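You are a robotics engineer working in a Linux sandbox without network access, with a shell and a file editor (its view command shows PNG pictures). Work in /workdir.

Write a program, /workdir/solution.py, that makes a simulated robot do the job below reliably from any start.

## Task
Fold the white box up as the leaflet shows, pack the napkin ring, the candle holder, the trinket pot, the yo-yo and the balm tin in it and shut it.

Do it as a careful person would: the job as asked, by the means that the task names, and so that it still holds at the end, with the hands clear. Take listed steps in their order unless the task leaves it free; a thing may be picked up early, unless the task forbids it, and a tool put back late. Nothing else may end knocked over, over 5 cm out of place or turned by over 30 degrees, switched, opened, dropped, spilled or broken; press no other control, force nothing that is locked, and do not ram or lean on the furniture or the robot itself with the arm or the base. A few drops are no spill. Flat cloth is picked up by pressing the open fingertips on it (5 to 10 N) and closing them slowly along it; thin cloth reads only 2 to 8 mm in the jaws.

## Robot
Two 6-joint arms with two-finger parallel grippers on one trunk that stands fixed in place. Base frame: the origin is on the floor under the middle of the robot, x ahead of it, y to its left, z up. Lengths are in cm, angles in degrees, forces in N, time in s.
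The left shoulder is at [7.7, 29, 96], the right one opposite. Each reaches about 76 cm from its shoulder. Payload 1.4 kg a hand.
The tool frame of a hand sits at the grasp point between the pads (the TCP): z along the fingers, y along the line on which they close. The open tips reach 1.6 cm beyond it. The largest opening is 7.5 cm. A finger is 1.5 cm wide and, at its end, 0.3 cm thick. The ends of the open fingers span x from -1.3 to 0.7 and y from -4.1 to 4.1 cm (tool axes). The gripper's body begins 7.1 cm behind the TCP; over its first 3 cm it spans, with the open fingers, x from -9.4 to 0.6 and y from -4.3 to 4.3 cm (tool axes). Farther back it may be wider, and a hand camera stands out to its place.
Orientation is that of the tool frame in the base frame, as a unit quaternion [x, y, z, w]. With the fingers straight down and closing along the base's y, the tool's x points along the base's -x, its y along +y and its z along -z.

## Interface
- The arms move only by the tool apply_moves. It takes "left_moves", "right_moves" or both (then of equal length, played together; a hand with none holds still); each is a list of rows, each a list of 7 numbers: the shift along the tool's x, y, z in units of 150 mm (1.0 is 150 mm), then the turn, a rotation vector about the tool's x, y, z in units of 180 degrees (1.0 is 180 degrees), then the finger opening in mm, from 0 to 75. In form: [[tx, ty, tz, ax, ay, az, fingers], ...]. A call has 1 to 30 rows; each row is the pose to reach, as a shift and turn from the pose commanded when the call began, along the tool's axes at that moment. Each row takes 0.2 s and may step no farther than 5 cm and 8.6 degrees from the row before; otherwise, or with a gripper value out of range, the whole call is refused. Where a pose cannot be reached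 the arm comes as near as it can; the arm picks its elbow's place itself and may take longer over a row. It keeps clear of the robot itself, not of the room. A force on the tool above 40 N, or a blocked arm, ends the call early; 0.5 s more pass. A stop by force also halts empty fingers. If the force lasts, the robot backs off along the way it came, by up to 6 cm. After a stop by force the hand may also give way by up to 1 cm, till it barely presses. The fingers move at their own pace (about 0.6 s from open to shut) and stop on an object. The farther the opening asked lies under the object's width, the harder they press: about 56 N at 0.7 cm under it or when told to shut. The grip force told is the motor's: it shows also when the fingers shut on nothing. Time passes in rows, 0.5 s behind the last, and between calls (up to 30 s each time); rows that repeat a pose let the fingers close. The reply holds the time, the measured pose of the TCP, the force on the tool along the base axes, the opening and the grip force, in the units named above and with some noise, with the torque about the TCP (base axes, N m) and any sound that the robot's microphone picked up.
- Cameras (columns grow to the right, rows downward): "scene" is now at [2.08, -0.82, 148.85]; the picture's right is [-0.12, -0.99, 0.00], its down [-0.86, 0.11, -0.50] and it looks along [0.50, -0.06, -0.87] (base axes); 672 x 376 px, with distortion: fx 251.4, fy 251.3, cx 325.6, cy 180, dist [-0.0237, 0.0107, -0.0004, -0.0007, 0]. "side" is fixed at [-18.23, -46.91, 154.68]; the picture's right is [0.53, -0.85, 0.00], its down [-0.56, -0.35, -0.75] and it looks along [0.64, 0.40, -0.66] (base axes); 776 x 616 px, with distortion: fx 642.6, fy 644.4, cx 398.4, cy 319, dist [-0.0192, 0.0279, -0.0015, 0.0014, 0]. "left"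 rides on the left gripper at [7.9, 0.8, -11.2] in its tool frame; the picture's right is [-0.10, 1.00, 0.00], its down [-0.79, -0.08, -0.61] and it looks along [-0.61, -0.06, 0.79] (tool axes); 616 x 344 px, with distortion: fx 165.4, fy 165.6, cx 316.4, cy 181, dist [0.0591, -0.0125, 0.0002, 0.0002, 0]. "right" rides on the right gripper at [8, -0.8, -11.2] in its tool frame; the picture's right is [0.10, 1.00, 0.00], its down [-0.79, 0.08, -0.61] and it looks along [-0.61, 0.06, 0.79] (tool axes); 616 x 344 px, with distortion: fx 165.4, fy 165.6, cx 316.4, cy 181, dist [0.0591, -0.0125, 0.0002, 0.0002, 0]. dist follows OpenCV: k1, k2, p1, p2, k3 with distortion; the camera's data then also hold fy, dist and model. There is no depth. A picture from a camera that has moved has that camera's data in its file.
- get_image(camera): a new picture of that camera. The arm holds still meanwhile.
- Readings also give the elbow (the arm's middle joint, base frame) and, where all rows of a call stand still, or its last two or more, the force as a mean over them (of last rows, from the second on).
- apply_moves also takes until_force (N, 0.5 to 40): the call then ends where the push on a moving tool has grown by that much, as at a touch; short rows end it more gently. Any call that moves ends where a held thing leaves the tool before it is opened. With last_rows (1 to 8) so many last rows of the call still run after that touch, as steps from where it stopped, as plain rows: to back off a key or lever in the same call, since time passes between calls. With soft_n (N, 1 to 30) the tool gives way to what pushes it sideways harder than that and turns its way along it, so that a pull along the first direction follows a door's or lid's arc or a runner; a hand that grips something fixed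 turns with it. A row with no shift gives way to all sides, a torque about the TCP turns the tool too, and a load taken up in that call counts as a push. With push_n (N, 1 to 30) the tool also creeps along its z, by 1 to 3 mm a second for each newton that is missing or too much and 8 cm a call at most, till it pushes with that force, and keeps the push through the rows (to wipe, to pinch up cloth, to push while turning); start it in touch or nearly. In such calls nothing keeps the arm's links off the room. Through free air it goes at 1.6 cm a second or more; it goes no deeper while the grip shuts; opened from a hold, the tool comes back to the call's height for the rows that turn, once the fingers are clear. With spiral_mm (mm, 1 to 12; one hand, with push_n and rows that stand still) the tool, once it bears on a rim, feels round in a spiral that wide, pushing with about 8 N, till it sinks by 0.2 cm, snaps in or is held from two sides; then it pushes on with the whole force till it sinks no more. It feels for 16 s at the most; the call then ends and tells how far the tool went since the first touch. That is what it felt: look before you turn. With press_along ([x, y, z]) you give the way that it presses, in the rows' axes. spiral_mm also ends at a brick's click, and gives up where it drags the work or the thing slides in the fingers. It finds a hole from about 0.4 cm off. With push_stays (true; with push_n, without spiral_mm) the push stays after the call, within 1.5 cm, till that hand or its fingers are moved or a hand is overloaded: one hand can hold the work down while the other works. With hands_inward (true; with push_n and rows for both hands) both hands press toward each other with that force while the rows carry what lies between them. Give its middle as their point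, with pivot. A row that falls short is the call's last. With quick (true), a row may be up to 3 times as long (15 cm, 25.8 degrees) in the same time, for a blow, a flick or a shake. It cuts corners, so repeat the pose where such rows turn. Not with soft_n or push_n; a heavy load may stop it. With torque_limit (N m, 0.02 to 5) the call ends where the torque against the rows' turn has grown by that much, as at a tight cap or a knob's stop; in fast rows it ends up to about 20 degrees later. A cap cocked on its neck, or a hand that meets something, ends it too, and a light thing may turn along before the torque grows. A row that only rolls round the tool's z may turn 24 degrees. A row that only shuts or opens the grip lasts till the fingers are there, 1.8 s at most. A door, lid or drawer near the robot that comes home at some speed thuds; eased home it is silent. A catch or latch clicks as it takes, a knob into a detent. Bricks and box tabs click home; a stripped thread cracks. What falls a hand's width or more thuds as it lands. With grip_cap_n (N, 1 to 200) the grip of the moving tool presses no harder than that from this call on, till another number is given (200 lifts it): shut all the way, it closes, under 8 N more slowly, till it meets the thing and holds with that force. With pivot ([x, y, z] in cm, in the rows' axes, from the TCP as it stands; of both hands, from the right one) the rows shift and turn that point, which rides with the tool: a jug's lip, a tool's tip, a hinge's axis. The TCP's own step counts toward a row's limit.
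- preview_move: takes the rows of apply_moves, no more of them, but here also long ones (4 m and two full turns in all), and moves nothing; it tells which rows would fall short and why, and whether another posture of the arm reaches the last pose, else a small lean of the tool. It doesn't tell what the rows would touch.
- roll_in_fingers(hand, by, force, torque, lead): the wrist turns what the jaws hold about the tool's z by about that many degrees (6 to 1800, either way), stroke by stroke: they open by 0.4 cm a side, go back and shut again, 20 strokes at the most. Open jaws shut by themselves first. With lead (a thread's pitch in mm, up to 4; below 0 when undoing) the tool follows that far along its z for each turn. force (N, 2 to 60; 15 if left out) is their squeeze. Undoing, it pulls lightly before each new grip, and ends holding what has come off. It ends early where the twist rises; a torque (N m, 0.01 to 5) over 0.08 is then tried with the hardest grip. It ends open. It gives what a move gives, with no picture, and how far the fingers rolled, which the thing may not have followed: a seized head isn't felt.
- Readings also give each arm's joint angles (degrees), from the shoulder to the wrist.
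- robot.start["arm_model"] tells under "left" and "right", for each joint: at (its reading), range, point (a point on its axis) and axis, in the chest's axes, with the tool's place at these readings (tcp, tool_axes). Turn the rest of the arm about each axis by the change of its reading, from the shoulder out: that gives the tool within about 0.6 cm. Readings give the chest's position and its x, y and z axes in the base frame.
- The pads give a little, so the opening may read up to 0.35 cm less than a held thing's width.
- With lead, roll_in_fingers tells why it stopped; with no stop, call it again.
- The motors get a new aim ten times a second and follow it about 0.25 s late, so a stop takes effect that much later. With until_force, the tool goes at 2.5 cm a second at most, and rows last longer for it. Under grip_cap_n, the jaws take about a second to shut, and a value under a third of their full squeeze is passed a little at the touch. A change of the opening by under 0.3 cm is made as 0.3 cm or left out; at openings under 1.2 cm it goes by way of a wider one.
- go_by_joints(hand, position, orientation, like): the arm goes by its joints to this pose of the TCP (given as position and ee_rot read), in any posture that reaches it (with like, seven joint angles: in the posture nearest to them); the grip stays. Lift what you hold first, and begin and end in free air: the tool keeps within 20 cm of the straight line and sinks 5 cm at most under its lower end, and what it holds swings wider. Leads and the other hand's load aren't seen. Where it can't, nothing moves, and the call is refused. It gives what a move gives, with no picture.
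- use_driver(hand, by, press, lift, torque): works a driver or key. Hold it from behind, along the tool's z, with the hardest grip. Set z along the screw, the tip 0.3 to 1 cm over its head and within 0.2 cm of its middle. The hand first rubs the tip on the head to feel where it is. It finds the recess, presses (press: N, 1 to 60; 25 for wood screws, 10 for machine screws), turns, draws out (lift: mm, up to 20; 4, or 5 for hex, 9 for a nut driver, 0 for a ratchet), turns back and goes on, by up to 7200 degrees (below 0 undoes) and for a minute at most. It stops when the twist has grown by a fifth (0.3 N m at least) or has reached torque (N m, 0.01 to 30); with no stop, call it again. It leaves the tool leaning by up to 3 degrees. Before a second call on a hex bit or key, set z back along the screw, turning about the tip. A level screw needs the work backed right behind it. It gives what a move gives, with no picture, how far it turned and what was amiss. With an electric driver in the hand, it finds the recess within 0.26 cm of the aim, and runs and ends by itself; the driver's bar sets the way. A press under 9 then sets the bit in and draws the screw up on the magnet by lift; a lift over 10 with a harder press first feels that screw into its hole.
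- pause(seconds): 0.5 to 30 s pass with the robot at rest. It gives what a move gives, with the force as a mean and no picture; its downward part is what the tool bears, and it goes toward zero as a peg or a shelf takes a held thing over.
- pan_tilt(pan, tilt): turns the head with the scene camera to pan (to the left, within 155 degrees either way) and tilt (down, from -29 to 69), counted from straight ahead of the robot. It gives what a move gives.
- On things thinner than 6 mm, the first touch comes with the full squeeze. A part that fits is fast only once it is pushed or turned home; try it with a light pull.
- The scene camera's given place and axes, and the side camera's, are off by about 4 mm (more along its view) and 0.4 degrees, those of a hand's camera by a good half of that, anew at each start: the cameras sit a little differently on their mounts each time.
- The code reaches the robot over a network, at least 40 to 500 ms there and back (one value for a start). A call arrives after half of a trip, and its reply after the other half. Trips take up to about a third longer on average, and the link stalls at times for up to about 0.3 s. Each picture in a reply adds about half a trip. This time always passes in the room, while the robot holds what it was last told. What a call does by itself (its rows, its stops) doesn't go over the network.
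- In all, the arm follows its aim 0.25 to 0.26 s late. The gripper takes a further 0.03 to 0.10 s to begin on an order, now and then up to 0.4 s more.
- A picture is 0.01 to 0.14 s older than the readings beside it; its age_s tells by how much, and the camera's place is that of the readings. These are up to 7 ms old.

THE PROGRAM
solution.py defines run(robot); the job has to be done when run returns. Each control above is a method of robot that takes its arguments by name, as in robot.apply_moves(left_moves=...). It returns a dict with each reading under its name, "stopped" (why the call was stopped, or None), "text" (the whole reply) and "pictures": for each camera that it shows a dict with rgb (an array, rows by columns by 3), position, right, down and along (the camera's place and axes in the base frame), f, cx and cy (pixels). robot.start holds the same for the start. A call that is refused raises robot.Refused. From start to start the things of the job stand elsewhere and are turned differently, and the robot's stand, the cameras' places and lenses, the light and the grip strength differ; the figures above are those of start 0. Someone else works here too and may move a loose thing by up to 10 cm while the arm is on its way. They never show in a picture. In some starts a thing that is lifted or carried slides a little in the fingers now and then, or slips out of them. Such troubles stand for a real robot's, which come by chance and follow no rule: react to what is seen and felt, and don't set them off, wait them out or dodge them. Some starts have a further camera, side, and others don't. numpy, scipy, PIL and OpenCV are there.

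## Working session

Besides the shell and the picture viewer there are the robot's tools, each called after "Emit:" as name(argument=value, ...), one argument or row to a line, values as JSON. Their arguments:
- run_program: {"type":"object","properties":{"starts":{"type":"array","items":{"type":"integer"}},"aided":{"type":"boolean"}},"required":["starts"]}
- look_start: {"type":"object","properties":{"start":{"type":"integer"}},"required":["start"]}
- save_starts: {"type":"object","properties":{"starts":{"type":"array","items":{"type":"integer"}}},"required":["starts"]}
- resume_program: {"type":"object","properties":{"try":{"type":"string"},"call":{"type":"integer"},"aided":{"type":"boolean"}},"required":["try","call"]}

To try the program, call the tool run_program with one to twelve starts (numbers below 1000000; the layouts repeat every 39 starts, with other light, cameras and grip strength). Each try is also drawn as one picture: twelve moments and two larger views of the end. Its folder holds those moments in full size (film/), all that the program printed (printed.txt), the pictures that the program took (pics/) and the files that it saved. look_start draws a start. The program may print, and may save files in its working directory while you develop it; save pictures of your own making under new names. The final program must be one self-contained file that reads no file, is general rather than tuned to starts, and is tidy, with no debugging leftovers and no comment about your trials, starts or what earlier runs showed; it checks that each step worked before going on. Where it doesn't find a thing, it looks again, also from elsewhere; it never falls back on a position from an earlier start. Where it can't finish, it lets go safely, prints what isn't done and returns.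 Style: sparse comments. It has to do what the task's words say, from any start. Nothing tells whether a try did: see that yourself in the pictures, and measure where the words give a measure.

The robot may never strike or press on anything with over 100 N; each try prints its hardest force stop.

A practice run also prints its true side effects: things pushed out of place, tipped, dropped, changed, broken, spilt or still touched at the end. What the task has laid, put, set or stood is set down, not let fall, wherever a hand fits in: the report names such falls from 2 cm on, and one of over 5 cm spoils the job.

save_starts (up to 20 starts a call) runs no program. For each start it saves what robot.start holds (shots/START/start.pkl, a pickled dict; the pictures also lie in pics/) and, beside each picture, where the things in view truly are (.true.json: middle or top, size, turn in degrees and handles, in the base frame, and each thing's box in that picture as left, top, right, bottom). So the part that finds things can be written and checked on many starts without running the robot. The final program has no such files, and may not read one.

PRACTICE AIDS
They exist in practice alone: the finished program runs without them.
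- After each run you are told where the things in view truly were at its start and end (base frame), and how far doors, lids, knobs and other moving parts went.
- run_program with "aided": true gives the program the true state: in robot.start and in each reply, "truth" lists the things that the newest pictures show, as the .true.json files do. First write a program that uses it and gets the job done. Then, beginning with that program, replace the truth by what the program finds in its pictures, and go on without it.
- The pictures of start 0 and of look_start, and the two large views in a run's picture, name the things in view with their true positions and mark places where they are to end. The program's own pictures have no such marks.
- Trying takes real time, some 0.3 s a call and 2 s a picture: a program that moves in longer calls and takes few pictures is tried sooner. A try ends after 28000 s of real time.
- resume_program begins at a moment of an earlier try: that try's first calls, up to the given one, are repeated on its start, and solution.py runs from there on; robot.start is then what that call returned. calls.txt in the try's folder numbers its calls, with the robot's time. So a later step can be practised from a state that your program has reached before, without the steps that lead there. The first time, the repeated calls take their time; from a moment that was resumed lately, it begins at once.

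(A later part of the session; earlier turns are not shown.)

Emit:
run_program(
  starts=[28,0,5,12],
  aided=true,
)

```text
start 28: the program ran to its end; ended at 512 s after 307 calls; force stops 0; side effects: gift box front is still touched; gift box inner is still touched; picture: runs/053_start28/film.png
truly, at the start (base frame, cm): white box middle [40.3, 21.9, 74.1], turned 8.0 degrees; napkin ring middle [40.8, -13.0, 75.0], turned -77.0 degrees; white box inside top [40.3, 22.1, 74.3], turned 8.0 degrees; candle holder middle [39.6, -25.4, 75.0], turned 97.0 degrees; trinket pot middle [32.2, -9.9, 75.1], turned 38.0 degrees; yo-yo middle [55.7, -17.6, 75.1], turned -125.0 degrees; balm tin middle [47.3, -5.2, 74.9], turned -77.0 degrees; white box left front ear middle [31.6, 10.2, 74.1], turned to -0.0 degrees (shut 90.0, open 0.0); white box left side middle [30.2, 20.6, 74.1], turned to -0.0 degrees (shut 90.0, open 0.0); white box front wall middle [41.7, 11.6, 74.1], turned to -0.0 degrees (shut 90.0, open 0.0); white box wall top middle [42.1, 8.7, 74.1], turned to -0.0 degrees (shut 90.0, open 0.0); white box inner wall middle [42.5, 5.9, 74.1], turned to -0.0 degrees (shut 90.0, open 0.0); white box left back ear middle [28.8, 30.9, 74.1], turned to 0.0 degrees (shut 90.0, open 0.0); white box back wall middle [38.9, 32.3, 74.1], turned to -0.0 degrees (shut 90.0, open 0.0); white box right front ear middle [51.8, 12.9, 74.1], turned to -0.0 degrees (shut 90.0, open 0.0); white box right side middle [50.4, 23.3, 74.1], turned to -0.0 degrees (shut 90.0, open 0.0)
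truly, at the end (base frame, cm): white box middle [40.0, 18.4, 74.1], turned 3.0 degrees; napkin ring middle [40.8, -13.0, 75.0], turned -77.0 degrees; white box inside top [40.0, 18.6, 74.3], turned 3.0 degrees; candle holder middle [39.6, -25.4, 75.0], turned 97.0 degrees; trinket pot middle [32.2, -9.9, 75.1], turned 38.0 degrees; yo-yo middle [55.7, -17.6, 75.1], turned -125.0 degrees; balm tin middle [48.3, -6.6, 74.9], turned -79.0 degrees; white box inner wall middle [40.4, 11.6, 77.4], turned to 132.6 degrees (shut 90.0, open 0.0); white box wall top middle [40.4, 10.7, 79.6], turned to 30.1 degrees (shut 90.0, open 0.0); white box front wall middle [40.5, 10.5, 76.7], turned to 90.6 degrees (shut 90.0, open 0.0); white box left front ear middle [35.8, 10.6, 76.6], turned to 90.1 degrees (shut 90.0, open 0.0); white box right front ear middle [45.1, 11.1, 76.6], turned to 90.1 degrees (shut 90.0, open 0.0); white box right back ear middle [44.3, 26.3, 76.6], turned to 89.0 degrees (shut 90.0, open 0.0); white box left side middle [32.4, 18.0, 76.7], turned to 91.9 degrees (shut 90.0, open 0.0); white box left back ear middle [34.9, 25.8, 76.6], turned to 88.1 degrees (shut 90.0, open 0.0); white box right side middle [47.6, 18.8, 76.7], turned to 91.9 degrees (shut 90.0, open 0.0)
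truly, parts that move: white box left front ear turns from 90 (shut) to 0 (open) degrees: -0 at the start, -78.9 to 163.6 on the way, 90.1 at the end; white box left side turns from 90 (shut) to 0 (open) degrees: -0 at the start, -0 to 161.6 on the way, 91.9 at the end; white box front wall turns from 90 (shut) to 0 (open) degrees: -0 at the start, -0.4 to 90.6 on the way, 90.6 at the end; white box wall top turns from 90 (shut) to 0 (open) degrees: -0 at the start, -1.1 to 30.1 on the way, 30.1 at the end; white box inner wall turns from 90 (shut) to 0 (open) degrees: -0 at the start, -0 to 139.8 on the way, 132.6 at the end; white box left back ear turns from 90 (shut) to 0 (open) degrees: 0 at the start, -78.9 to 164.7 on the way, 88.1 at the end; white box back wall turns from 90 (shut) to 0 (open) degrees: -0 at the start, -0.2 to 0.3 on the way, 0.2 at the end; white box right front ear turns from 90 (shut) to 0 (open) degrees: -0 at the start, -76.8 to 166.5 on the way, 90.1 at the end
CRASH

start 0: the program ran to its end; ended at 74 s after 44 calls; force stops 0; side effects: gift box is still touched; picture: runs/053_start0/film.png
truly, at the start (base frame, cm): white box middle [45.8, 22.2, 74.1], turned -25.0 degrees; napkin ring middle [34.7, -6.4, 75.0], turned -59.0 degrees; white box inside top [45.9, 22.3, 74.3], turned -25.0 degrees; candle holder middle [42.4, -19.1, 75.0], turned 174.0 degrees; trinket pot middle [59.0, -1.2, 75.1], turned 97.0 degrees; yo-yo middle [56.8, -10.9, 75.1], turned 91.0 degrees; balm tin middle [64.0, -11.3, 74.9], turned 112.0 degrees; white box left front ear middle [32.1, 17.1, 74.1], turned to -0.0 degrees (shut 90.0, open 0.0); white box inner wall middle [38.9, 7.5, 74.1], turned to -0.0 degrees (shut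 90.0, open 0.0); white box wall top middle [40.1, 10.1, 74.1], turned to -0.0 degrees (shut 90.0, open 0.0); white box front wall middle [41.3, 12.7, 74.1], turned to -0.0 degrees (shut 90.0, open 0.0); white box left side middle [36.6, 26.6, 74.1], turned to -0.0 degrees (shut 90.0, open 0.0); white box right front ear middle [50.5, 8.3, 74.1], turned to -0.0 degrees (shut 90.0, open 0.0); white box right side middle [55.1, 17.8, 74.1], turned to -0.0 degrees (shut 90.0, open 0.0); white box left back ear middle [41.1, 36.0, 74.1], turned to 0.0 degrees (shut 90.0, open 0.0); white box back wall middle [50.4, 31.6, 74.1], turned to -0.0 degrees (shut 90.0, open 0.0)
truly, at the end (base frame, cm): white box middle [38.6, 16.3, 74.1], turned -17.0 degrees; napkin ring middle [34.7, -6.4, 75.0], turned -59.0 degrees; white box inside top [38.7, 16.5, 74.3], turned -17.0 degrees; candle holder middle [42.4, -19.1, 75.0], turned 174.0 degrees; trinket pot middle [48.8, -7.4, 75.1], turned 97.0 degrees; yo-yo middle [56.8, -10.9, 75.1], turned 91.0 degrees; balm tin middle [64.0, -11.3, 74.9], turned 112.0 degrees; white box left side middle [28.8, 19.3, 74.2], turned to 0.2 degrees (shut 90.0, open 0.0); white box back wall middle [41.7, 26.3, 74.1], turned to 0.1 degrees (shut 90.0, open 0.0); white box left back ear middle [31.9, 29.3, 74.2], turned to 0.2 degrees (shut 90.0, open 0.0); white box front wall middle [35.5, 6.3, 74.2], turned to 0.1 degrees (shut 90.0, open 0.0); white box right side middle [48.4, 13.3, 74.2], turned to 0.2 degrees (shut 90.0, open 0.0); white box left front ear middle [25.8, 9.3, 74.2], turned to 0.0 degrees (shut 90.0, open 0.0); white box wall top middle [34.6, 3.5, 74.2], turned to 0.0 degrees (shut 90.0, open 0.0); white box right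 back ear middle [51.4, 23.2, 74.2], turned to 0.2 degrees (shut 90.0, open 0.0); white box right front ear middle [45.2, 3.3, 74.2], turned to 0.0 degrees (shut 90.0, open 0.0)
truly, parts that move: white box left front ear turns from 90 (shut) to 0 (open) degrees: -0 at the start, -0 to -0 on the way, 0 at the end; white box inner wall turns from 90 (shut) to 0 (open) degrees: -0 at the start, -0 to -0 on the way, -0 at the end; white box wall top turns from 90 (shut) to 0 (open) degrees: -0 at the start, -0 to -0 on the way, 0 at the end; white box front wall turns from 90 (shut) to 0 (open) degrees: -0 at the start, -0 to 0.1 on the way, 0.1 at the end; white box left side turns from 90 (shut) to 0 (open) degrees: -0 at the start, -0 to 0.2 on the way, 0.2 at the end; white box right front ear turns from 90 (shut) to 0 (open) degrees: -0 at the start, -0 to -0 on the way, 0 at the end; white box right side turns from 90 (shut) to 0 (open) degrees: -0 at the start, -0 to 0.2 on the way, 0.2 at the end; white box left back ear turns from 90 (shut) to 0 (open) degrees: 0 at the start, 0 to 0.2 on the way, 0.2 at the end
CRASH

start 5: the program ran to its end; ended at 122 s after 71 calls; force stops 0; side effects: gift box is still touched; picture: runs/053_start5/film.png
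truly, at the start (base frame, cm): white box middle [45.5, 24.2, 74.1], turned -16.0 degrees; napkin ring middle [59.8, 0.5, 75.0], turned 16.0 degrees; white box inside top [45.5, 24.4, 74.3], turned -16.0 degrees; candle holder middle [48.1, -11.8, 75.0], turned -8.0 degrees; trinket pot middle [36.4, -3.1, 75.1], turned -11.0 degrees; yo-yo middle [47.8, 0.9, 75.1], turned -77.0 degrees; balm tin middle [58.9, -11.1, 74.9], turned -9.0 degrees; white box left front ear middle [32.8, 17.0, 74.1], turned to -0.0 degrees (shut 90.0, open 0.0); white box wall top middle [41.8, 11.4, 74.1], turned to -0.0 degrees (shut 90.0, open 0.0); white box inner wall middle [41.0, 8.7, 74.1], turned to -0.0 degrees (shut 90.0, open 0.0); white box front wall middle [42.6, 14.2, 74.1], turned to -0.0 degrees (shut 90.0, open 0.0); white box left side middle [35.6, 27.1, 74.1], turned to -0.0 degrees (shut 90.0, open 0.0); white box right front ear middle [52.4, 11.3, 74.1], turned to -0.0 degrees (shut 90.0, open 0.0); white box left back ear middle [38.5, 37.1, 74.1], turned to 0.0 degrees (shut 90.0, open 0.0); white box right side middle [55.3, 21.4, 74.1], turned to -0.0 degrees (shut 90.0, open 0.0); white box back wall middle [48.4, 34.3, 74.1], turned to -0.0 degrees (shut 90.0, open 0.0)
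truly, at the end (base frame, cm): white box middle [40.5, 17.8, 74.1], turned -14.0 degrees; napkin ring middle [56.6, -19.6, 75.0], turned -3.0 degrees; white box inside top [40.5, 18.0, 74.3], turned -14.0 degrees; candle holder middle [48.1, -11.8, 75.0], turned -8.0 degrees; trinket pot middle [37.1, -6.8, 75.1], turned -16.0 degrees; yo-yo middle [40.5, -15.5, 75.1], turned -91.0 degrees; balm tin middle [58.9, -11.1, 74.9], turned -9.0 degrees; white box left side middle [30.5, 20.3, 74.2], turned to 0.1 degrees (shut 90.0, open 0.0); white box front wall middle [37.9, 7.7, 74.1], turned to 0.0 degrees (shut 90.0, open 0.0); white box back wall middle [43.0, 28.0, 74.1], turned to 0.0 degrees (shut 90.0, open 0.0); white box left front ear middle [28.0, 10.1, 74.2], turned to 0.0 degrees (shut 90.0, open 0.0); white box left back ear middle [33.1, 30.4, 74.2], turned to 0.1 degrees (shut 90.0, open 0.0); white box wall top middle [37.2, 4.9, 74.2], turned to -0.0 degrees (shut 90.0, open 0.0); white box right side middle [50.4, 15.3, 74.2], turned to 0.1 degrees (shut 90.0, open 0.0); white box inner wall middle [36.5, 2.1, 74.2], turned to -0.0 degrees (shut 90.0, open 0.0); white box right front ear middle [47.8, 5.2, 74.2], turned to 0.0 degrees (shut 90.0, open 0.0)
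truly, parts that move: white box left front ear turns from 90 (shut) to 0 (open) degrees: -0 at the start, -0 to -0 on the way, 0 at the end; white box wall top turns from 90 (shut) to 0 (open) degrees: -0 at the start, -0 to -0 on the way, -0 at the end; white box inner wall turns from 90 (shut) to 0 (open) degrees: -0 at the start, -0 to -0 on the way, -0 at the end; white box front wall turns from 90 (shut) to 0 (open) degrees: -0 at the start, -0 to -0 on the way, 0 at the end; white box left side turns from 90 (shut) to 0 (open) degrees: -0 at the start, -0 to 0.1 on the way, 0.1 at the end; white box right front ear turns from 90 (shut) to 0 (open) degrees: -0 at the start, -0 to -0 on the way, 0 at the end; white box left back ear turns from 90 (shut) to 0 (open) degrees: 0 at the start, 0 to 0.1 on the way, 0.1 at the end; white box right side turns from 90 (shut) to 0 (open) degrees: -0 at the start, -0 to 0.1 on the way, 0.1 at the end
CRASH

start 12: the program ran to its end; ended at 121 s after 68 calls; force stops 0; side effects: gift box roll is still touched; gift box inner is still touched; picture: runs/053_start12/film.png
truly, at the start (base frame, cm): white box middle [33.8, 33.7, 74.1], turned 33.0 degrees; napkin ring middle [46.0, -10.2, 75.0], turned -109.0 degrees; white box inside top [33.7, 33.8, 74.3], turned 33.0 degrees; candle holder middle [45.9, 1.9, 75.0], turned 81.0 degrees; trinket pot middle [22.9, 7.9, 75.1], turned 68.0 degrees; yo-yo middle [36.3, -10.1, 75.1], turned -22.0 degrees; balm tin middle [56.2, -1.2, 74.9], turned 165.0 degrees; white box left front ear middle [30.9, 19.3, 74.1], turned to -0.0 degrees (shut 90.0, open 0.0); white box wall top middle [41.0, 22.4, 74.1], turned to -0.0 degrees (shut 90.0, open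 0.0); white box front wall middle [39.4, 24.9, 74.1], turned to -0.0 degrees (shut 90.0, open 0.0); white box inner wall middle [42.6, 20.0, 74.1], turned to -0.0 degrees (shut 90.0, open 0.0); white box left side middle [25.2, 28.1, 74.1], turned to 0.0 degrees (shut 90.0, open 0.0); white box right front ear middle [48.0, 30.4, 74.1], turned to -0.0 degrees (shut 90.0, open 0.0); white box right side middle [42.3, 39.2, 74.1], turned to -0.0 degrees (shut 90.0, open 0.0); white box left back ear middle [19.5, 36.9, 74.1], turned to 0.0 degrees (shut 90.0, open 0.0); white box back wall middle [28.1, 42.5, 74.1], turned to -0.0 degrees (shut 90.0, open 0.0)
truly, at the end (base frame, cm): white box middle [34.1, 19.5, 74.2], turned 20.0 degrees; napkin ring middle [46.0, -10.2, 75.0], turned -109.0 degrees; white box inside top [34.1, 19.6, 74.3], turned 20.0 degrees; candle holder middle [53.2, -16.4, 75.0], turned 59.0 degrees; trinket pot middle [28.2, -7.0, 75.1], turned -10.0 degrees; yo-yo middle [36.3, -10.1, 75.1], turned -22.0 degrees; balm tin middle [54.4, -6.8, 74.9], turned 161.0 degrees; white box wall top middle [38.6, 6.9, 74.1], turned to -0.1 degrees (shut 90.0, open 0.0); white box front wall middle [37.7, 9.6, 74.2], turned to -0.0 degrees (shut 90.0, open 0.0); white box inner wall middle [39.6, 4.2, 74.1], turned to 0.2 degrees (shut 90.0, open 0.0); white box left front ear middle [28.1, 6.2, 74.2], turned to 0.0 degrees (shut 90.0, open 0.0); white box right front ear middle [47.3, 13.0, 74.2], turned to 0.1 degrees (shut 90.0, open 0.0); white box left side middle [24.5, 16.0, 74.2], turned to 0.0 degrees (shut 90.0, open 0.0); white box right side middle [43.8, 22.9, 74.2], turned to 0.1 degrees (shut 90.0, open 0.0); white box back wall middle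 [30.6, 29.3, 74.2], turned to -0.0 degrees (shut 90.0, open 0.0); white box left back ear middle [21.0, 25.9, 74.2], turned to 0.0 degrees (shut 90.0, open 0.0)
truly, parts that move: white box left front ear turns from 90 (shut) to 0 (open) degrees: -0 at the start, -0 to -0 on the way, 0 at the end; white box wall top turns from 90 (shut) to 0 (open) degrees: -0 at the start, -0.1 to 0.1 on the way, -0.1 at the end; white box front wall turns from 90 (shut) to 0 (open) degrees: -0 at the start, -0.1 to -0 on the way, -0 at the end; white box inner wall turns from 90 (shut) to 0 (open) degrees: -0 at the start, -0 to 0.2 on the way, 0.2 at the end; white box left side turns from 90 (shut) to 0 (open) degrees: 0 at the start, 0 to 0 on the way, 0 at the end; white box right front ear turns from 90 (shut) to 0 (open) degrees: -0 at the start, -0 to 0.1 on the way, 0.1 at the end; white box right side turns from 90 (shut) to 0 (open) degrees: -0 at the start, -0 to 0.1 on the way, 0.1 at the end; white box left back ear turns from 90 (shut) to 0 (open) degrees: 0 at the start, 0 to 0 on the way, 0 at the end
CRASH
```

```bash
cd /workdir && cut -c1-210 runs/053_start28/log.txt
```

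```text
== survey #0 t=0 real=0
  find 1.0 [40.09 22.17 74.  ] 7.8
  sight scene 1.0 301 [0.32 0.48 0.33 0.3  0.25 0.15]
     misfit before [ 0.46 -0.1   3.62  0.58  1.08 -0.56] rms 0.22
== learn left #4 t=6 real=9
  sight left 0.98 243 [0.11 0.11 0.06 0.16 0.2  0.05]
     misfit before [-4.24  8.11  0.3   3.32  6.11 18.91] rms 2.39
  sight left 0.98 190 [0.12 0.06 0.07 0.12 0.24 0.08]
     misfit before [-4.89 -7.2   2.84  0.16  7.54 -0.46] rms 1.41
== learn right #9 t=17 real=19
  sight right 0.99 228 [0.05 0.07 0.07 0.13 0.1  0.08]
     misfit before [  0.06   0.78  -5.22   1.18  -9.36 -21.45] rms 1.2
  sight right 0.99 240 [0.07 0.04 0.07 0.12 0.15 0.09]
     misfit before [ -3.33   7.83   1.47 -13.37   5.11   0.16] rms 1.34
   #16 scene balm tin [47.64 -5.16 74.  ] 0.85 err [0.34 0.04] in box [  3.16 -27.81   0.8 ] tilt 0
   #16 scene yo-yo [ 55.82 -17.34  74.  ] 0.84 err [0.12 0.26] in box [  9.75 -41.26   1.  ] tilt 0
   #16 scene candle holder [ 40.16 -25.58  74.  ] 0.72 err [ 0.56 -0.18] in box [ -7.28 -46.74   0.9 ] tilt 0
   #16 scene napkin ring [ 40.84 -13.    74.  ] 0.83 err [0.04 0.  ] in box [ -4.36 -34.63   0.9 ] tilt 0
   #16 scene trinket pot [32.16 -9.92 74.  ] 0.83 err [-0.04 -0.02] in box [-12.45 -30.36   1.  ] tilt 0
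== pick balm tin right 31 22 #16 t=31 real=36
   #18 right balm tin [47.04 -5.28 74.  ] 0.86 err [-0.26 -0.08] in box [  3.16 -27.81   0.8 ] tilt 0
     gripped | r [  2.87 -28.13   0.65] e[-0.11 -0.06 -0.25] F[3.6, 1.7, 1.9] w4.69 9.1 
== shift balm tin to [48. -7.] #21 t=44 real=48
     carry | r [  3.   -28.11   4.04] e[ 0.02 -0.03 -0.06] F[0.2, 0.9, -2.9] w4.69 9.7 
     carry | r [  3.65 -29.95   4.09] e[-0.03 -0.04 -0.01] F[2.2, 1.0, -2.8] w4.69 9.0 
     carry | r [  3.6  -30.01   2.13] e[-0.08 -0.09  0.13] F[-1.1, 0.1, 1.3] w4.69 9.9 
   #25 down balm tin [48. -7. 74.] 0.00 err [-0.3 -0.4] in box [  3.96 -29.34   1.1 ] tilt 0
== drag 38.5 18.0 #30 t=60 real=62
   #32 look l 0.97/159 moved 0.07 [40.08 22.05] 8.4 err [-0.22  0.15] 0.4
  poor look ('left',) 0.32 37 [0.03 0.02 0.15]
   #38 look s l 0.95/278 moved 2.29 [39.12 19.54] 6.4 err [-0.28  0.04] 0.4
     dragged | l [0.21 1.38 0.49] e[0.78 0.86 0.19] F[2.8, 5.3, 15.7] w6.93 0.1 
  poor look ('left',) 0.08 8 [0.04 0.03 0.41]
  poor look ('scene', 'left') 0.13 37 [0.01 0.01 0.27]
  find 0.99 [38.49 18.26 74.  ] 5.5
   #41 look s l 0.97/287 moved 0.13 [38.45 18.15] 5.4 err [-0.25  0.05] 0.4
     dragged | l [0.46 1.18 0.51] e[0.94 0.75 0.21] F[0.2, 5.7, 12.0] w6.95 0.1 
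  poor look ('left',) 0.04 4 [0.1  0.05 1.84]
  poor look ('scene', 'left') 0.1 27 [0.01 0.01 0.59]
  find 0.99 [38.39 18.09 74.  ] 5.3
   #44 look s l 0.96/281 moved 0.14 [38.33 17.97] 5.3 err [-0.27 -0.03] 0.3
     dragged | l [0.74 1.04 0.5 ] e[1.01 0.56 0.2 ] F[1.7, 5.4, 14.1] w6.95 0.0 
  poor look ('left',) 0.05 5 [0.05 0.05 0.74]
  poor look ('scene', 'left') 0.1 27 [0.01 0.01 0.21]
  find 0.99 [38.38 18.07 74.  ] 5.2
   #47 look s l 0.96/272 moved 0.14 [38.3  17.95] 5.2 err [-0.3   0.05] 0.2
     dragged | l [0.96 0.92 0.48] e[0.98 0.38 0.18] F[5.6, 3.8, 15.9] w6.95 0.1 
== drag 38.5 18.0 #49 t=83 real=100
   #51 look l 0.99/163 moved 0.22 [38.43 17.97] 5.6 err [-0.17  0.07] 0.6
   #56 look l 0.87/93 moved 1.13 [38.25 17.88] 5.1 err [-0.35 -0.02] 0.1
     dragged | l [0.21 1.9  0.36] e[-0.23 -0.19  0.06] F[3.7, 1.2, 10.2] w7.0 0.1 
  poor look ('left',) 0.16 16 [0.05 0.03 0.37]
   #59 look s l 0.74/215 moved 2.37 [38.36 18.01] 5.0 err [-0.24  0.11] 0.0
     dragged | l [0.35 1.81 0.35] e[-0.41 -0.2   0.05] F[-2.5, 0.4, 8.2] w7.0 0.4 
  poor look ('left',) 0.03 3 [0.31 0.05 2.96]
  poor look ('scene', 'left') 0.09 25 [0.01 0.01 0.21]
  find 0.98 [38.37 18.06 74.  ] 5.2
   #62 look s l 0.94/268 moved 0.07 [38.35 18.  ] 5.2 err [-0.25  0.1 ] 0.2
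     dragged | l [0.62 1.79 0.4 ] e[-0.47 -0.14  0.1 ] F[-2.3, 1.2, 8.3] w7.0 0.0 
  poor look ('left',) 0.03 3 [0.29 0.06 2.96]
  poor look ('scene', 'left') 0.08 20 [0.02 0.02 0.4 ]
  find 0.98 [38.37 18.06 74.  ] 5.2
   #65 look s l 0.95/264 moved 0.07 [38.36 18.  ] 5.2 err [-0.24  0.1 ] 0.2
     dragged | l [0.87 1.74 0.34] e[-0.53 -0.07  0.04] F[-2.9, 1.6, 9.5] w7.0 0.1 
== drag 38.5 18.0 #67 t=103 real=129
   #69 look l 0.98/165 moved 0.20 [38.45 18.04] 5.6 err [-0.15  0.14] 0.6
   #74 look l 0.63/68 moved 1.29 [38.27 17.95] 5.0 err [-0.33  0.05] -0.0
     dragged | l [0.32 2.   0.37] e[-0.09 -0.02  0.07] F[-1.1, 2.2, 10.3] w7.0 0.1 
  poor look ('left',) 0.14 15 [0.03 0.03 0.43]
   #77 look s l 0.61/182 moved 2.55 [38.36 18.01] 4.9 err [-0.24  0.11] -0.1
     dragged | l [0.55 1.88 0.38] e[-0.17 -0.08  0.08] F[3.4, 1.2, 10.4] w6.97 0.0 
  poor look ('left',) 0.03 3 [0.1  0.06 1.22]
  poor look ('scene', 'left') 0.09 26 [0.01 0.01 0.52]
  find 0.99 [38.37 18.05 74.  ] 5.2
   #80 look s l 0.94/271 moved 0.05 [38.35 18.02] 5.2 err [-0.25  0.12] 0.2
     dragged | l [0.87 1.83 0.37] e[-0.17 -0.03  0.07] F[-1.2, 2.6, 12.0] w7.0 0.0 
  poor look ('left',) 0.01 1 [0.2  0.08 2.17]
  poor look ('scene', 'left') 0.08 21 [0.02 0.02 0.31]
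  find 0.99 [38.36 18.05 74.  ] 5.2
   #83 look s l 0.94/267 moved 0.06 [38.34 18.  ] 5.2 err [-0.26  0.1 ] 0.2
     dragged | l [1.23 1.77 0.38] e[-0.14  0.03  0.08] F[-2.1, 1.1, 8.1] w7.0 0.0 
   #88 look s 1.00/303 moved 0.08 [38.36 18.05] 5.3 err [-0.24  0.15] 0.3
  sight scene 1.0 303 [0.33 0.48 0.31 0.31 0.26 0.14]
     misfit before [-0.07 -0.12 -0.32  0.05  0.86 -0.01] rms 0.27
== learn right #89 t=126 real=165
  sight right 1.0 217 [0.06 0.07 0.08 0.14 0.11 0.09]
     misfit before [0.16 0.34 0.   0.52 0.12 0.63] rms 0.27
  sight right 1.0 246 [0.07 0.04 0.06 0.12 0.15 0.09]
     misfit before [ 0.19  0.86  0.52 -0.05 -0.26  0.33] rms 0.27
  sight right 1.0 238 [0.07 0.04 0.11 0.14 0.16 0.06]
     misfit before [-0.07  1.16  1.19 -0.48 -1.23 -1.18] rms 0.33
  sight right 0.99 202 [0.09 0.05 0.04 0.11 0.2  0.07]
     misfit before [ 0.24  1.02 -2.42  0.23  0.02 -0.45] rms 0.39
== learn left #99 t=150 real=190
  sight left 1.0 216 [0.12 0.11 0.06 0.17 0.21 0.05]
     misfit before [-0.77  0.31 -0.38  1.13  0.05 -1.15] rms 0.41
  sight left 0.99 167 [0.13 0.07 0.08 0.13 0.24 0.09]
     misfit before [ 0.94  0.24 -0.38 -0.69  0.32 -0.96] rms 0.41
  sight left 0.99 170 [0.12 0.04 0.05 0.12 0.23 0.1 ]
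     misfit before [-8.21  1.2  -0.47 -0.55  1.77  1.83] rms 0.62
  sight left 0.99 158 [0.14 0.13 0.11 0.16 0.33 0.15]
     misfit before [-2.67  0.41 -0.55 -1.32  1.28 -0.49] rms 0.63
  sight left 0.98 193 [0.09 0.04 0.05 0.1  0.17 0.1 ]
     misfit before [-0.29 -1.41  0.33  0.71 -0.54  0.74] rms 0.62
  sight left 0.97 123 [0.17 0.1  0.1  0.19 0.35 0.14]
     misfit before [-0.32  0.54  0.39  1.12 -0.66 -0.27] rms 0.62
== pry inner #113 t=181 real=226
     scan inner -2 support 38
   #115 look l 0.97/84 moved 0.07 [37.8 18.1] 5.1 err [-0.8  0.2] 0.1 | inner -0 (-0.0)
     shut inner 0.8 | l [ -0.28 -16.53  -0.06] e[-0.28 -0.39 -0.2 ] F[3.1, -2.5, 22.6] w4.8 9.0 
     15 inner 16.5 | l [ -0.23 -16.13   0.71] e[-0.23 -0.27 -0.21] F[2.8, -1.5, 22.3] w4.73 14.7 
     30 inner 31.8 | l [ -0.19 -15.86   1.39] e[-0.19 -0.24 -0.11] F[0.8, -0.6, 21.3] w4.64 9.2 
     44 inner 46.8 | l [ -0.29 -15.48   1.83] e[-0.29 -0.21 -0.14] F[-0.2, 0.0, 23.6] w4.53 12.0 
     scan inner 16 support 38
   #125 look l 0.96/81 moved 0.43 [37.93 17.71] 5.2 err [-0.77  0.21] 0.2 | inner 18 (18.9)
== pry side R #125 t=204 real=256
  poor look ('left',) 0.99 74 [0.01 0.03 0.06]
     scan side R -4 support 88
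   #129 look s l 1.00/202 moved 0.11 [37.97 17.62] 5.1 err [-0.73  0.12] 0.1 | side R -1 (0.2)
     shut side R 0.0 | l [10.43  0.04 -0.2 ] e[ 0.3   0.04 -0.34] F[-0.6, -0.2, 19.2] w4.82 8.8 
     15 side R 18.5 | l [10.03 -0.1   0.61] e[ 0.2  -0.1  -0.31] F[1.8, -0.5, 21.1] w4.82 8.2 
     30 side R 33.7 | l [9.72 0.02 1.3 ] e[ 0.14  0.02 -0.2 ] F[-0.6, -0.5, 20.1] w4.64 9.4 
     44 side R 47.7 | l [9.28 0.19 1.77] e[ 0.05  0.19 -0.21] F[-5.3, -0.6, 24.5] w4.64 8.9 
  poor look ('left',) 0.99 75 [0.01 0.03 0.06]
     scan side R 6 support 78
   #140 look s l 0.99/212 moved 0.26 [38.2  17.61] 5.3 err [-0.7   0.11] 0.3 | side R 11 (15.9)
     shut side R 16.2 | l [10.19  0.04 -0.2 ] e[ 0.06  0.04 -0.34] F[3.4, -2.7, 20.7] w4.75 12.9 
     15 side R 34.7 | l [ 9.8  -0.08  0.55] e[ 0.   -0.08 -0.36] F[0.7, -0.8, 22.1] w4.69 10.1 
     30 side R 50.3 | l [ 9.47 -0.02  1.22] e[-0.08 -0.02 -0.27] F[-1.8, 1.0, 22.0] w4.6 13.7 
     44 side R 64.9 | l [9.08 0.17 1.67] e[-0.13  0.17 -0.28] F[-9.3, 0.2, 26.9] w4.55 10.9 
  poor look ('left',) 0.99 76 [0.01 0.03 0.06]
     scan side R 28 support 73
   #151 look s l 0.99/208 moved 0.61 [38.78 17.64] 5.4 err [-0.72  0.14] 0.4 | side R 29 (30.6)
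== pry side L #151 t=248 real=311
     scan side L -4 support 45
   #154 look l 0.99/68 moved 0.28 [38.62 17.53] 5.7 err [-0.88  0.03] 0.7 | side L -3 (0.3)
     shut side L 0.1 | l [-10.8    0.25  -0.01] e[-0.67  0.25 -0.14] F[-0.3, -3.4, 19.3] w4.62 14.1 
     15 side L 19.0 | l [-10.49   0.23   0.87] e[-0.75  0.23 -0.03] F[-2.5, -1.7, 18.4] w4.62 13.7 
     30 side L 33.5 | l [-10.1   0.2   1.5] e[-0.6   0.2   0.04] F[-3.4, -1.2, 16.4] w4.62 14.2 
     44 side L 47.4 | l [-9.61  0.2   2.  ] e[-0.45  0.2   0.09] F[-1.7, -1.4, 15.7] w4.62 13.2 
     scan side L 24 support 44
   #164 look l 0.99/68 moved 0.31 [38.38 17.6 ] 5.5 err [-0.92  0.1 ] 0.5 | side L 22 (19.2)
== steady right 4 -2 #166 t=275 real=341
  poor look ('right',) 0.99 167 [0.01 0.02 0.03]
   #169 look s r 1.00/303 moved 0.24 [38.54 17.66] 5.2 err [-0.76  0.16] 0.2
     holds | r [ 3.53 -2.31 -0.09] e[-0.47 -0.31 -0.84] F[-3.0, -7.5, 28.9] w0.0 0.1 
== sweep side L #172 t=286 real=353
  poor look ('left',) 0.94 16 [0.09 0.22 1.76]
     scan side L 16 support 62
   #175 look s l 0.99/96 moved 0.11 [38.64 17.7 ] 5.2 err [-0.76  0.1 ] 0.2 | side L 18 (19.2)
     31 est 29 f 6.1 side L 28.9 | l [-12.45   0.07   1.72] e[ 0.04  0.07 -0.02] F[-2.5, -0.2, -2.9] w0.0 40.1 
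     44 est 46 f 8.0 side L 43.4 | l [-11.51   0.2    2.77] e[0.27 0.2  0.09] F[0.1, -0.3, -3.0] w0.0 39.8 
     57 est 57 f 8.0 side L 52.9 | l [-10.74   0.45   3.36] e[ 0.15  0.45 -0.02] F[0.6, -1.2, -4.4] w0.0 40.0 
     70 est 65 f 8.0 side L 59.3 | l [-10.14   0.54   3.7 ] e[-0.29  0.54 -0.23] F[-2.6, -1.9, -2.2] w0.0 40.1 
     83 est 84 f 8.0 side L 80.2 | l [-8.45  0.43  4.29] e[ 0.27  0.43 -0.03] F[-7.3, 0.8, -0.4] w0.0 39.6 
     96 est 96 f 8.2 side L 92.6 | l [-7.51  0.39  4.24] e[ 0.16  0.39 -0.02] F[-7.3, 0.3, 1.9] w0.0 39.4 
     109 est 111 f 8.9 side L 108.9 | l [-6.49  0.32  3.92] e[ 0.34  0.32 -0.02] F[-7.1, 0.4, 4.1] w0.0 39.8 
     122 est 123 f 9.6 side L 121.7 | l [-5.74  0.34  3.61] e[ 0.27  0.34 -0.04] F[-7.3, 0.3, 2.9] w0.0 39.7 
     135 est 135 f 10.3 side L 134.8 | l [-5.03  0.29  3.12] e[ 0.25  0.29 -0.07] F[-6.7, -0.9, 5.7] w0.0 39.8 
     148 est 146 f 11.0 side L 145.7 | l [-4.61  0.3   2.48] e[ 0.05  0.3  -0.1 ] F[-6.2, 3.6, 16.6] w0.0 39.9 
     161 est 158 f 11.6 side L 159.4 | l [-4.28  0.19  1.76] e[-0.08  0.19 -0.1 ] F[-6.1, 2.4, 15.0] w0.0 40.0 
     165 est 161 f 11.8 side L 161.5 | l [-4.23  0.17  1.54] e[-0.13  0.17 -0.06] F[-10.1, 5.6, 26.6] w0.0 40.0 
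     165 est 161 f 15.8 side L 161.6 | l [-4.25  0.21  1.46] e[-0.16  0.21 -0.15] F[-13.0, 5.3, 28.1] w0.0 40.5 
     165 est 160 f 19.8 side L 161.6 | l [-4.27  0.23  1.44] e[-0.18  0.23 -0.17] F[-9.8, 4.7, 28.1] w0.0 39.8 
     165 est 160 f 23.8 side L 161.6 | l [-4.26  0.38  1.35] e[-0.17  0.38 -0.26] F[-12.2, 3.7, 27.7] w0.0 40.0 
     165 est 158 f 27.8 side L 161.6 | l [-4.3   0.3   1.38] e[-0.2   0.3  -0.23] F[-10.0, 3.3, 26.3] w0.0 40.1 
     165 est 159 f 31.8 side L 161.6 | l [-4.33  0.45  1.25] e[-0.23  0.45 -0.36] F[-10.9, 1.7, 27.7] w0.0 39.7 
  poor look ('left',) 0.99 66 [0.01 0.03 0.07]
     scan side L 94 support 69
     scan front ear L -44 support 42
     scan back ear L -42 support 23
   #200 look s l 0.99/153 moved 0.76 [39.01 18.12] 4.4 err [-0.69  0.22] 0.4 | side L 95 (95.5) | front ear L -44 (-44.2) | back ear L -44 (-44.2)
== steady right -3 -2 #201 t=329 real=417
   #205 look r 0.98/145 moved 0.19 [39.09 18.2 ] 4.0 err [-0.61  0.2 ] 0.0
     holds | r [-3.48 -2.28 -0.06] e[-0.48 -0.28 -0.79] F[-5.1, -7.5, 28.6] w0.0 0.1 
== sweep side R #208 t=338 real=426
  poor look ('left',) 0.98 52 [0.02 0.04 0.18]
     scan side R 30 support 51
   #211 look s l 0.86/209 moved 0.18 [39.1  18.07] 4.2 err [-0.6   0.07] 0.2 | side R 29 (30.6)
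     42 est 40 f 6.1 side R 37.1 | l [11.91 -0.    2.5 ] e[ 0.02 -0.   -0.02] F[-6.0, -0.6, 1.8] w0.0 40.2 
     55 est 51 f 8.0 side R 47.9 | l [11.18 -0.09  3.26] e[ 0.16 -0.09 -0.06] F[-1.1, 0.0, 1.6] w0.0 40.0 
     68 est 60 f 8.0 side R 57.8 | l [10.48 -0.07  3.81] e[ 0.49 -0.07 -0.1 ] F[1.1, -0.4, 1.0] w0.0 39.9 
     81 est 72 f 8.0 side R 69.7 | l [ 9.51 -0.12  4.28] e[ 0.64 -0.12  0.03] F[10.0, 0.6, 2.8] w0.0 39.8 
     94 est 89 f 8.1 side R 85.9 | l [ 8.07 -0.27  4.04] e[ 0.27 -0.27 -0.18] F[10.1, 2.1, 0.6] w0.0 39.8 
     107 est 106 f 8.8 side R 105.5 | l [ 6.88 -0.22  3.86] e[-0.06 -0.22 -0.19] F[9.7, 0.8, 1.2] w0.0 40.5 
     120 est 123 f 9.5 side R 124.3 | l [ 5.83 -0.2   3.43] e[-0.29 -0.2  -0.33] F[8.8, 1.8, 0.5] w0.0 39.7 
     133 est 134 f 10.2 side R 135.0 | l [ 5.27 -0.19  2.97] e[-0.1  -0.19 -0.35] F[9.1, 0.3, 2.9] w0.0 39.9 
     146 est 140 f 10.9 side R 139.8 | l [ 4.99 -0.14  2.65] e[ 0.25 -0.14 -0.08] F[6.0, 1.5, 9.4] w0.0 39.7 
     159 est 148 f 11.6 side R 145.6 | l [ 4.68 -0.15  2.25] e[ 0.42 -0.15  0.24] F[6.1, 2.3, 16.1] w0.0 40.3 
     165 est 153 f 11.8 side R 149.4 | l [ 4.49 -0.08  1.98] e[ 0.39 -0.08  0.31] F[5.3, 2.9, 18.3] w0.0 39.8 
     165 est 159 f 15.8 side R 158.7 | l [ 4.33 -0.08  1.54] e[ 0.23 -0.08 -0.13] F[3.7, 2.4, 14.4] w0.0 39.9 
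     165 est 162 f 19.8 side R 160.3 | l [ 4.14 -0.03  1.35] e[ 0.04 -0.03 -0.31] F[5.8, 2.5, 17.6] w0.0 39.8 
     165 est 162 f 23.8 side R 160.6 | l [4.08 0.02 1.28] e[-0.02  0.02 -0.39] F[4.5, 1.0, 19.9] w0.0 40.2 
     scan side R 92 support 30
     scan front ear R -38 support 20
     scan back ear R -38 support 23
   #232 look l 0.99/97 moved 0.29 [39.28 18.08] 3.8 err [-0.52 -0.02] -0.2 | side R 93 (92.5) | front ear R -38 (-39.4) | back ear R -39 (-39.4)
== steady right 0 -5.5 #233 t=376 real=480
   #237 look r 1.00/214 moved 0.47 [39.12 18.39] 4.2 err [-0.78  0.19] 0.2
     holds | r [-0.3  -5.93  0.07] e[-0.3  -0.43 -0.63] F[-2.4, -6.5, 27.3] w0.0 0.0 
== ear back ear L #240 t=385 real=490
     scan back ear L -44 support 17
   #242 look l 0.92/156 moved 0.09 [39.13 18.38] 4.5 err [-0.77  0.18] 0.5 | back ear L -43 (-44.2)
     40 back ear L 41.2 side L 92.9 | l [-7.28 10.68  1.78] e[ 0.2  -0.06  0.2 ] F[0.0, 3.0, -2.0] w4.05 0.0 
     100 back ear L 102.6 side L 91.2 | l [-6.29  6.55  3.07] e[ 0.01 -0.17  0.11] F[1.3, 1.6, -2.9] w6.42 0.1 
     140 back ear L 144.8 side L 85.9 | l [-7.71  4.03  3.55] e[-0.61 -0.22  0.05] F[0.6, 1.1, -3.0] w4.95 0.5 
     pinch back ear L 164.7 side L 88.6 | l [-7.28  3.63  3.35] e[ 0.02 -0.14  0.05] F[3.1, 0.8, -2.0] w1.58 0.3 
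     scan back ear L 82 support 8
   #251 look l 0.99/168 moved 0.31 [39.26 18.47] 3.8 err [-0.74  0.17] 0.8 | back ear L 83 (88.3)
== ear back ear R #251 t=406 real=518
     scan back ear R -40 support 22
   #253 look l 0.95/140 moved 0.15 [39.35 18.49] 3.6 err [-0.65  0.19] 0.6 | back ear R -39 (-39.3)
     40 back ear R 31.9 side R 94.0 | l [ 7.94 11.84  1.46] e[ 0.41 -0.07 -0.12] F[5.5, 2.0, -2.8] w4.03 0.1 
     100 back ear R 104.2 side R 88.6 | l [6.29 7.74 3.02] e[-0.07 -0.27  0.07] F[-0.4, -0.2, -2.4] w6.27 0.2 
     140 back ear R 143.1 side R 82.7 | l [7.57 4.69 3.68] e[ 0.44 -0.11  0.18] F[-4.4, 0.4, 1.4] w4.97 1.0 
     pinch back ear R 166.5 side R 83.9 | l [7.41 3.65 3.46] e[ 0.11 -0.12  0.16] F[-1.2, -0.8, 2.7] w1.58 0.5 
     scan back ear R 88 support 17
   #262 look l 0.99/170 moved 0.09 [39.4  18.53] 3.7 err [-0.6   0.13] 0.7 | back ear R 88 (89.1)
== steady left 0 3.7 #265 t=432 real=552
   #267 look l 0.99/202 moved 0.11 [39.31 18.52] 3.7 err [-0.69  0.12] 0.7
     holds | l [-0.4   3.83  0.26] e[-0.4   0.13 -0.4 ] F[-0.9, 0.4, 23.5] w0.0 35.8 
== ear front ear L #270 t=439 real=558
     scan front ear L -44 support 20
   #272 look r 0.93/124 moved 0.24 [39.2  18.62] 4.1 err [-0.8   0.22] 1.1 | front ear L -44 (-44.1)
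     40 front ear L 39.0 side L 92.0 | r [ -7.57 -11.33   1.7 ] e[0.02 0.06 0.12] F[-5.1, -1.9, 1.3] w4.0 0.0 
     100 front ear L 103.5 side L 91.9 | r [-6.46 -7.17  3.27] e[-0.07  0.33  0.31] F[-3.3, -3.8, 1.7] w6.38 0.4 
     140 front ear L 143.0 side L 86.6 | r [-7.6  -4.46  3.55] e[-0.47  0.19  0.05] F[-3.4, -5.6, 2.1] w4.97 0.2 
     pinch front ear L 163.6 side L 87.4 | r [-7.27 -3.75  3.22] e[ 0.03  0.02 -0.08] F[4.4, 3.4, -0.3] w1.63 0.5 
     scan front ear L 84 support 18
   #281 look r 0.95/138 moved 0.06 [39.2  18.67] 4.0 err [-0.8   0.27] 1.0 | front ear L 84 (88.2)
== ear front ear R #281 t=459 real=591
     scan front ear R -38 support 23
   #283 look r 0.94/144 moved 0.24 [39.31 18.5 ] 3.9 err [-0.69  0.1 ] 0.9 | front ear R -38 (-39.2)
     40 front ear R 39.1 side R 92.0 | r [  7.17 -11.92   1.32] e[-0.32  0.09 -0.26] F[6.4, 2.6, -4.0] w4.0 0.0 
     100 front ear R 100.7 side R 84.7 | r [ 6.45 -7.86  3.22] e[0.13 0.29 0.26] F[-5.5, -5.0, 1.8] w6.29 0.1 
     140 front ear R 141.3 side R 80.1 | r [ 7.59 -4.67  3.98] e[0.47 0.22 0.48] F[-7.4, -6.1, 2.2] w4.91 0.3 
     pinch front ear R 166.5 side R 87.6 | r [ 7.41 -3.65  3.6 ] e[0.11 0.12 0.3 ] F[-8.3, -5.4, 2.0] w1.56 0.4 
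     scan front ear R 88 support 20
   #292 look r 0.90/140 moved 0.21 [39.49 18.46] 3.8 err [-0.51  0.06] 0.8 | front ear R 89 (91.3)
== front #292 t=481 real=629
   #294 look r 0.82/111 moved 0.12 [39.5  18.39] 3.6 err [-0.5  -0.01] 0.6
     [20.  35.   3.8 30.   0. ] front 6.9 rim 9.8 inner 39.8 | r [ -2.19 -16.48   4.81] e[ 0.11 -0.68 -0.37] F[0.9, -3.5, -3.4] w0.0 40.3 
     [50.  45.   3.4 32.   2. ] front 31.0 rim 14.5 inner 60.2 | r [ -2.24 -12.83   7.24] e[ 0.06 -0.48 -0.21] F[-3.5, -6.6, 1.7] w1.98 0.0 
     [80.  50.   3.2 35.   5. ] front 65.8 rim 12.6 inner 67.0 | r [-2.13 -8.97  6.96] e[ 0.17 -0.    0.11] F[-2.9, -4.8, 4.1] w5.02 0.0 
     [90.  85.   3.4 35.   6.2] front 90.5 rim 11.8 inner 70.5 | r [-1.95 -6.15  5.14] e[0.35 0.6  0.75] F[-1.6, -3.2, 3.6] w6.25 0.8 
     [ 90.  110.    3.6  25.    5.2] front 90.5 rim 12.0 inner 91.6 | r [-1.62 -5.81  4.34] e[0.68 0.45 0.83] F[-2.1, -4.7, 4.0] w5.1 1.2 
     [ 90.  135.    3.6  12.    3.7] front 90.5 rim 10.1 inner 118.5 | r [-1.59 -6.16  3.46] e[0.71 0.24 0.73] F[-2.1, -5.7, 4.7] w3.74 1.6 
     shut front 90.5 rim 12.2 inner 139.8 | r [-1.58 -6.88  3.21] e[0.72 0.72 0.61] F[0.0, -3.8, 1.6] w2.07 7.9 
== seat #303 t=507 real=664
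  !! left hand out of reach, approached as far as the arm can row 1 (row 1: the arm would meet the other arm; short by 1.0 cm and 5.0 degrees)
Traceback (most recent call last):
  File "solution.py", line 1519, in run
    try: _run(t)
         ~~~~^^^
  File "solution.py", line 1475, in run
    Job(robot).run()
    ~~~~~~~~~~~~~~^^
  File "solution.py", line 1446, in run
    self.seat_tabs()
    ~~~~~~~~~~~~~~^^
  File "solution.py", line 1079, in seat_tabs
    left.move(box.pose(5.6, 2, 9, lean(-90, 4)), box.pose(5.6, -7.35, 7.2, lean(-90, 4)), hold=2)
    ~~~~~~~~~^^^^^^^^^^^^^^^^^^^^^^^^^^^^^^^^^^^^^^^^^^^^^^^^^^^^^^^^^^^^^^^^^^^^^^^^^^^^^^^^^^^^
  File "solution.py", line 592, in move
    self.rig.play({self: self.plan(*way, **how)}, cap)
    ~~~~~~~~~~~~~^^^^^^^^^^^^^^^^^^^^^^^^^^^^^^^^^^^^^
  File "solution.py", line 675, in play
    raise Blocked(why)
<run_path>.Blocked: left hand out of reach, approached as far as the arm can

END real 671 cpu 20
```

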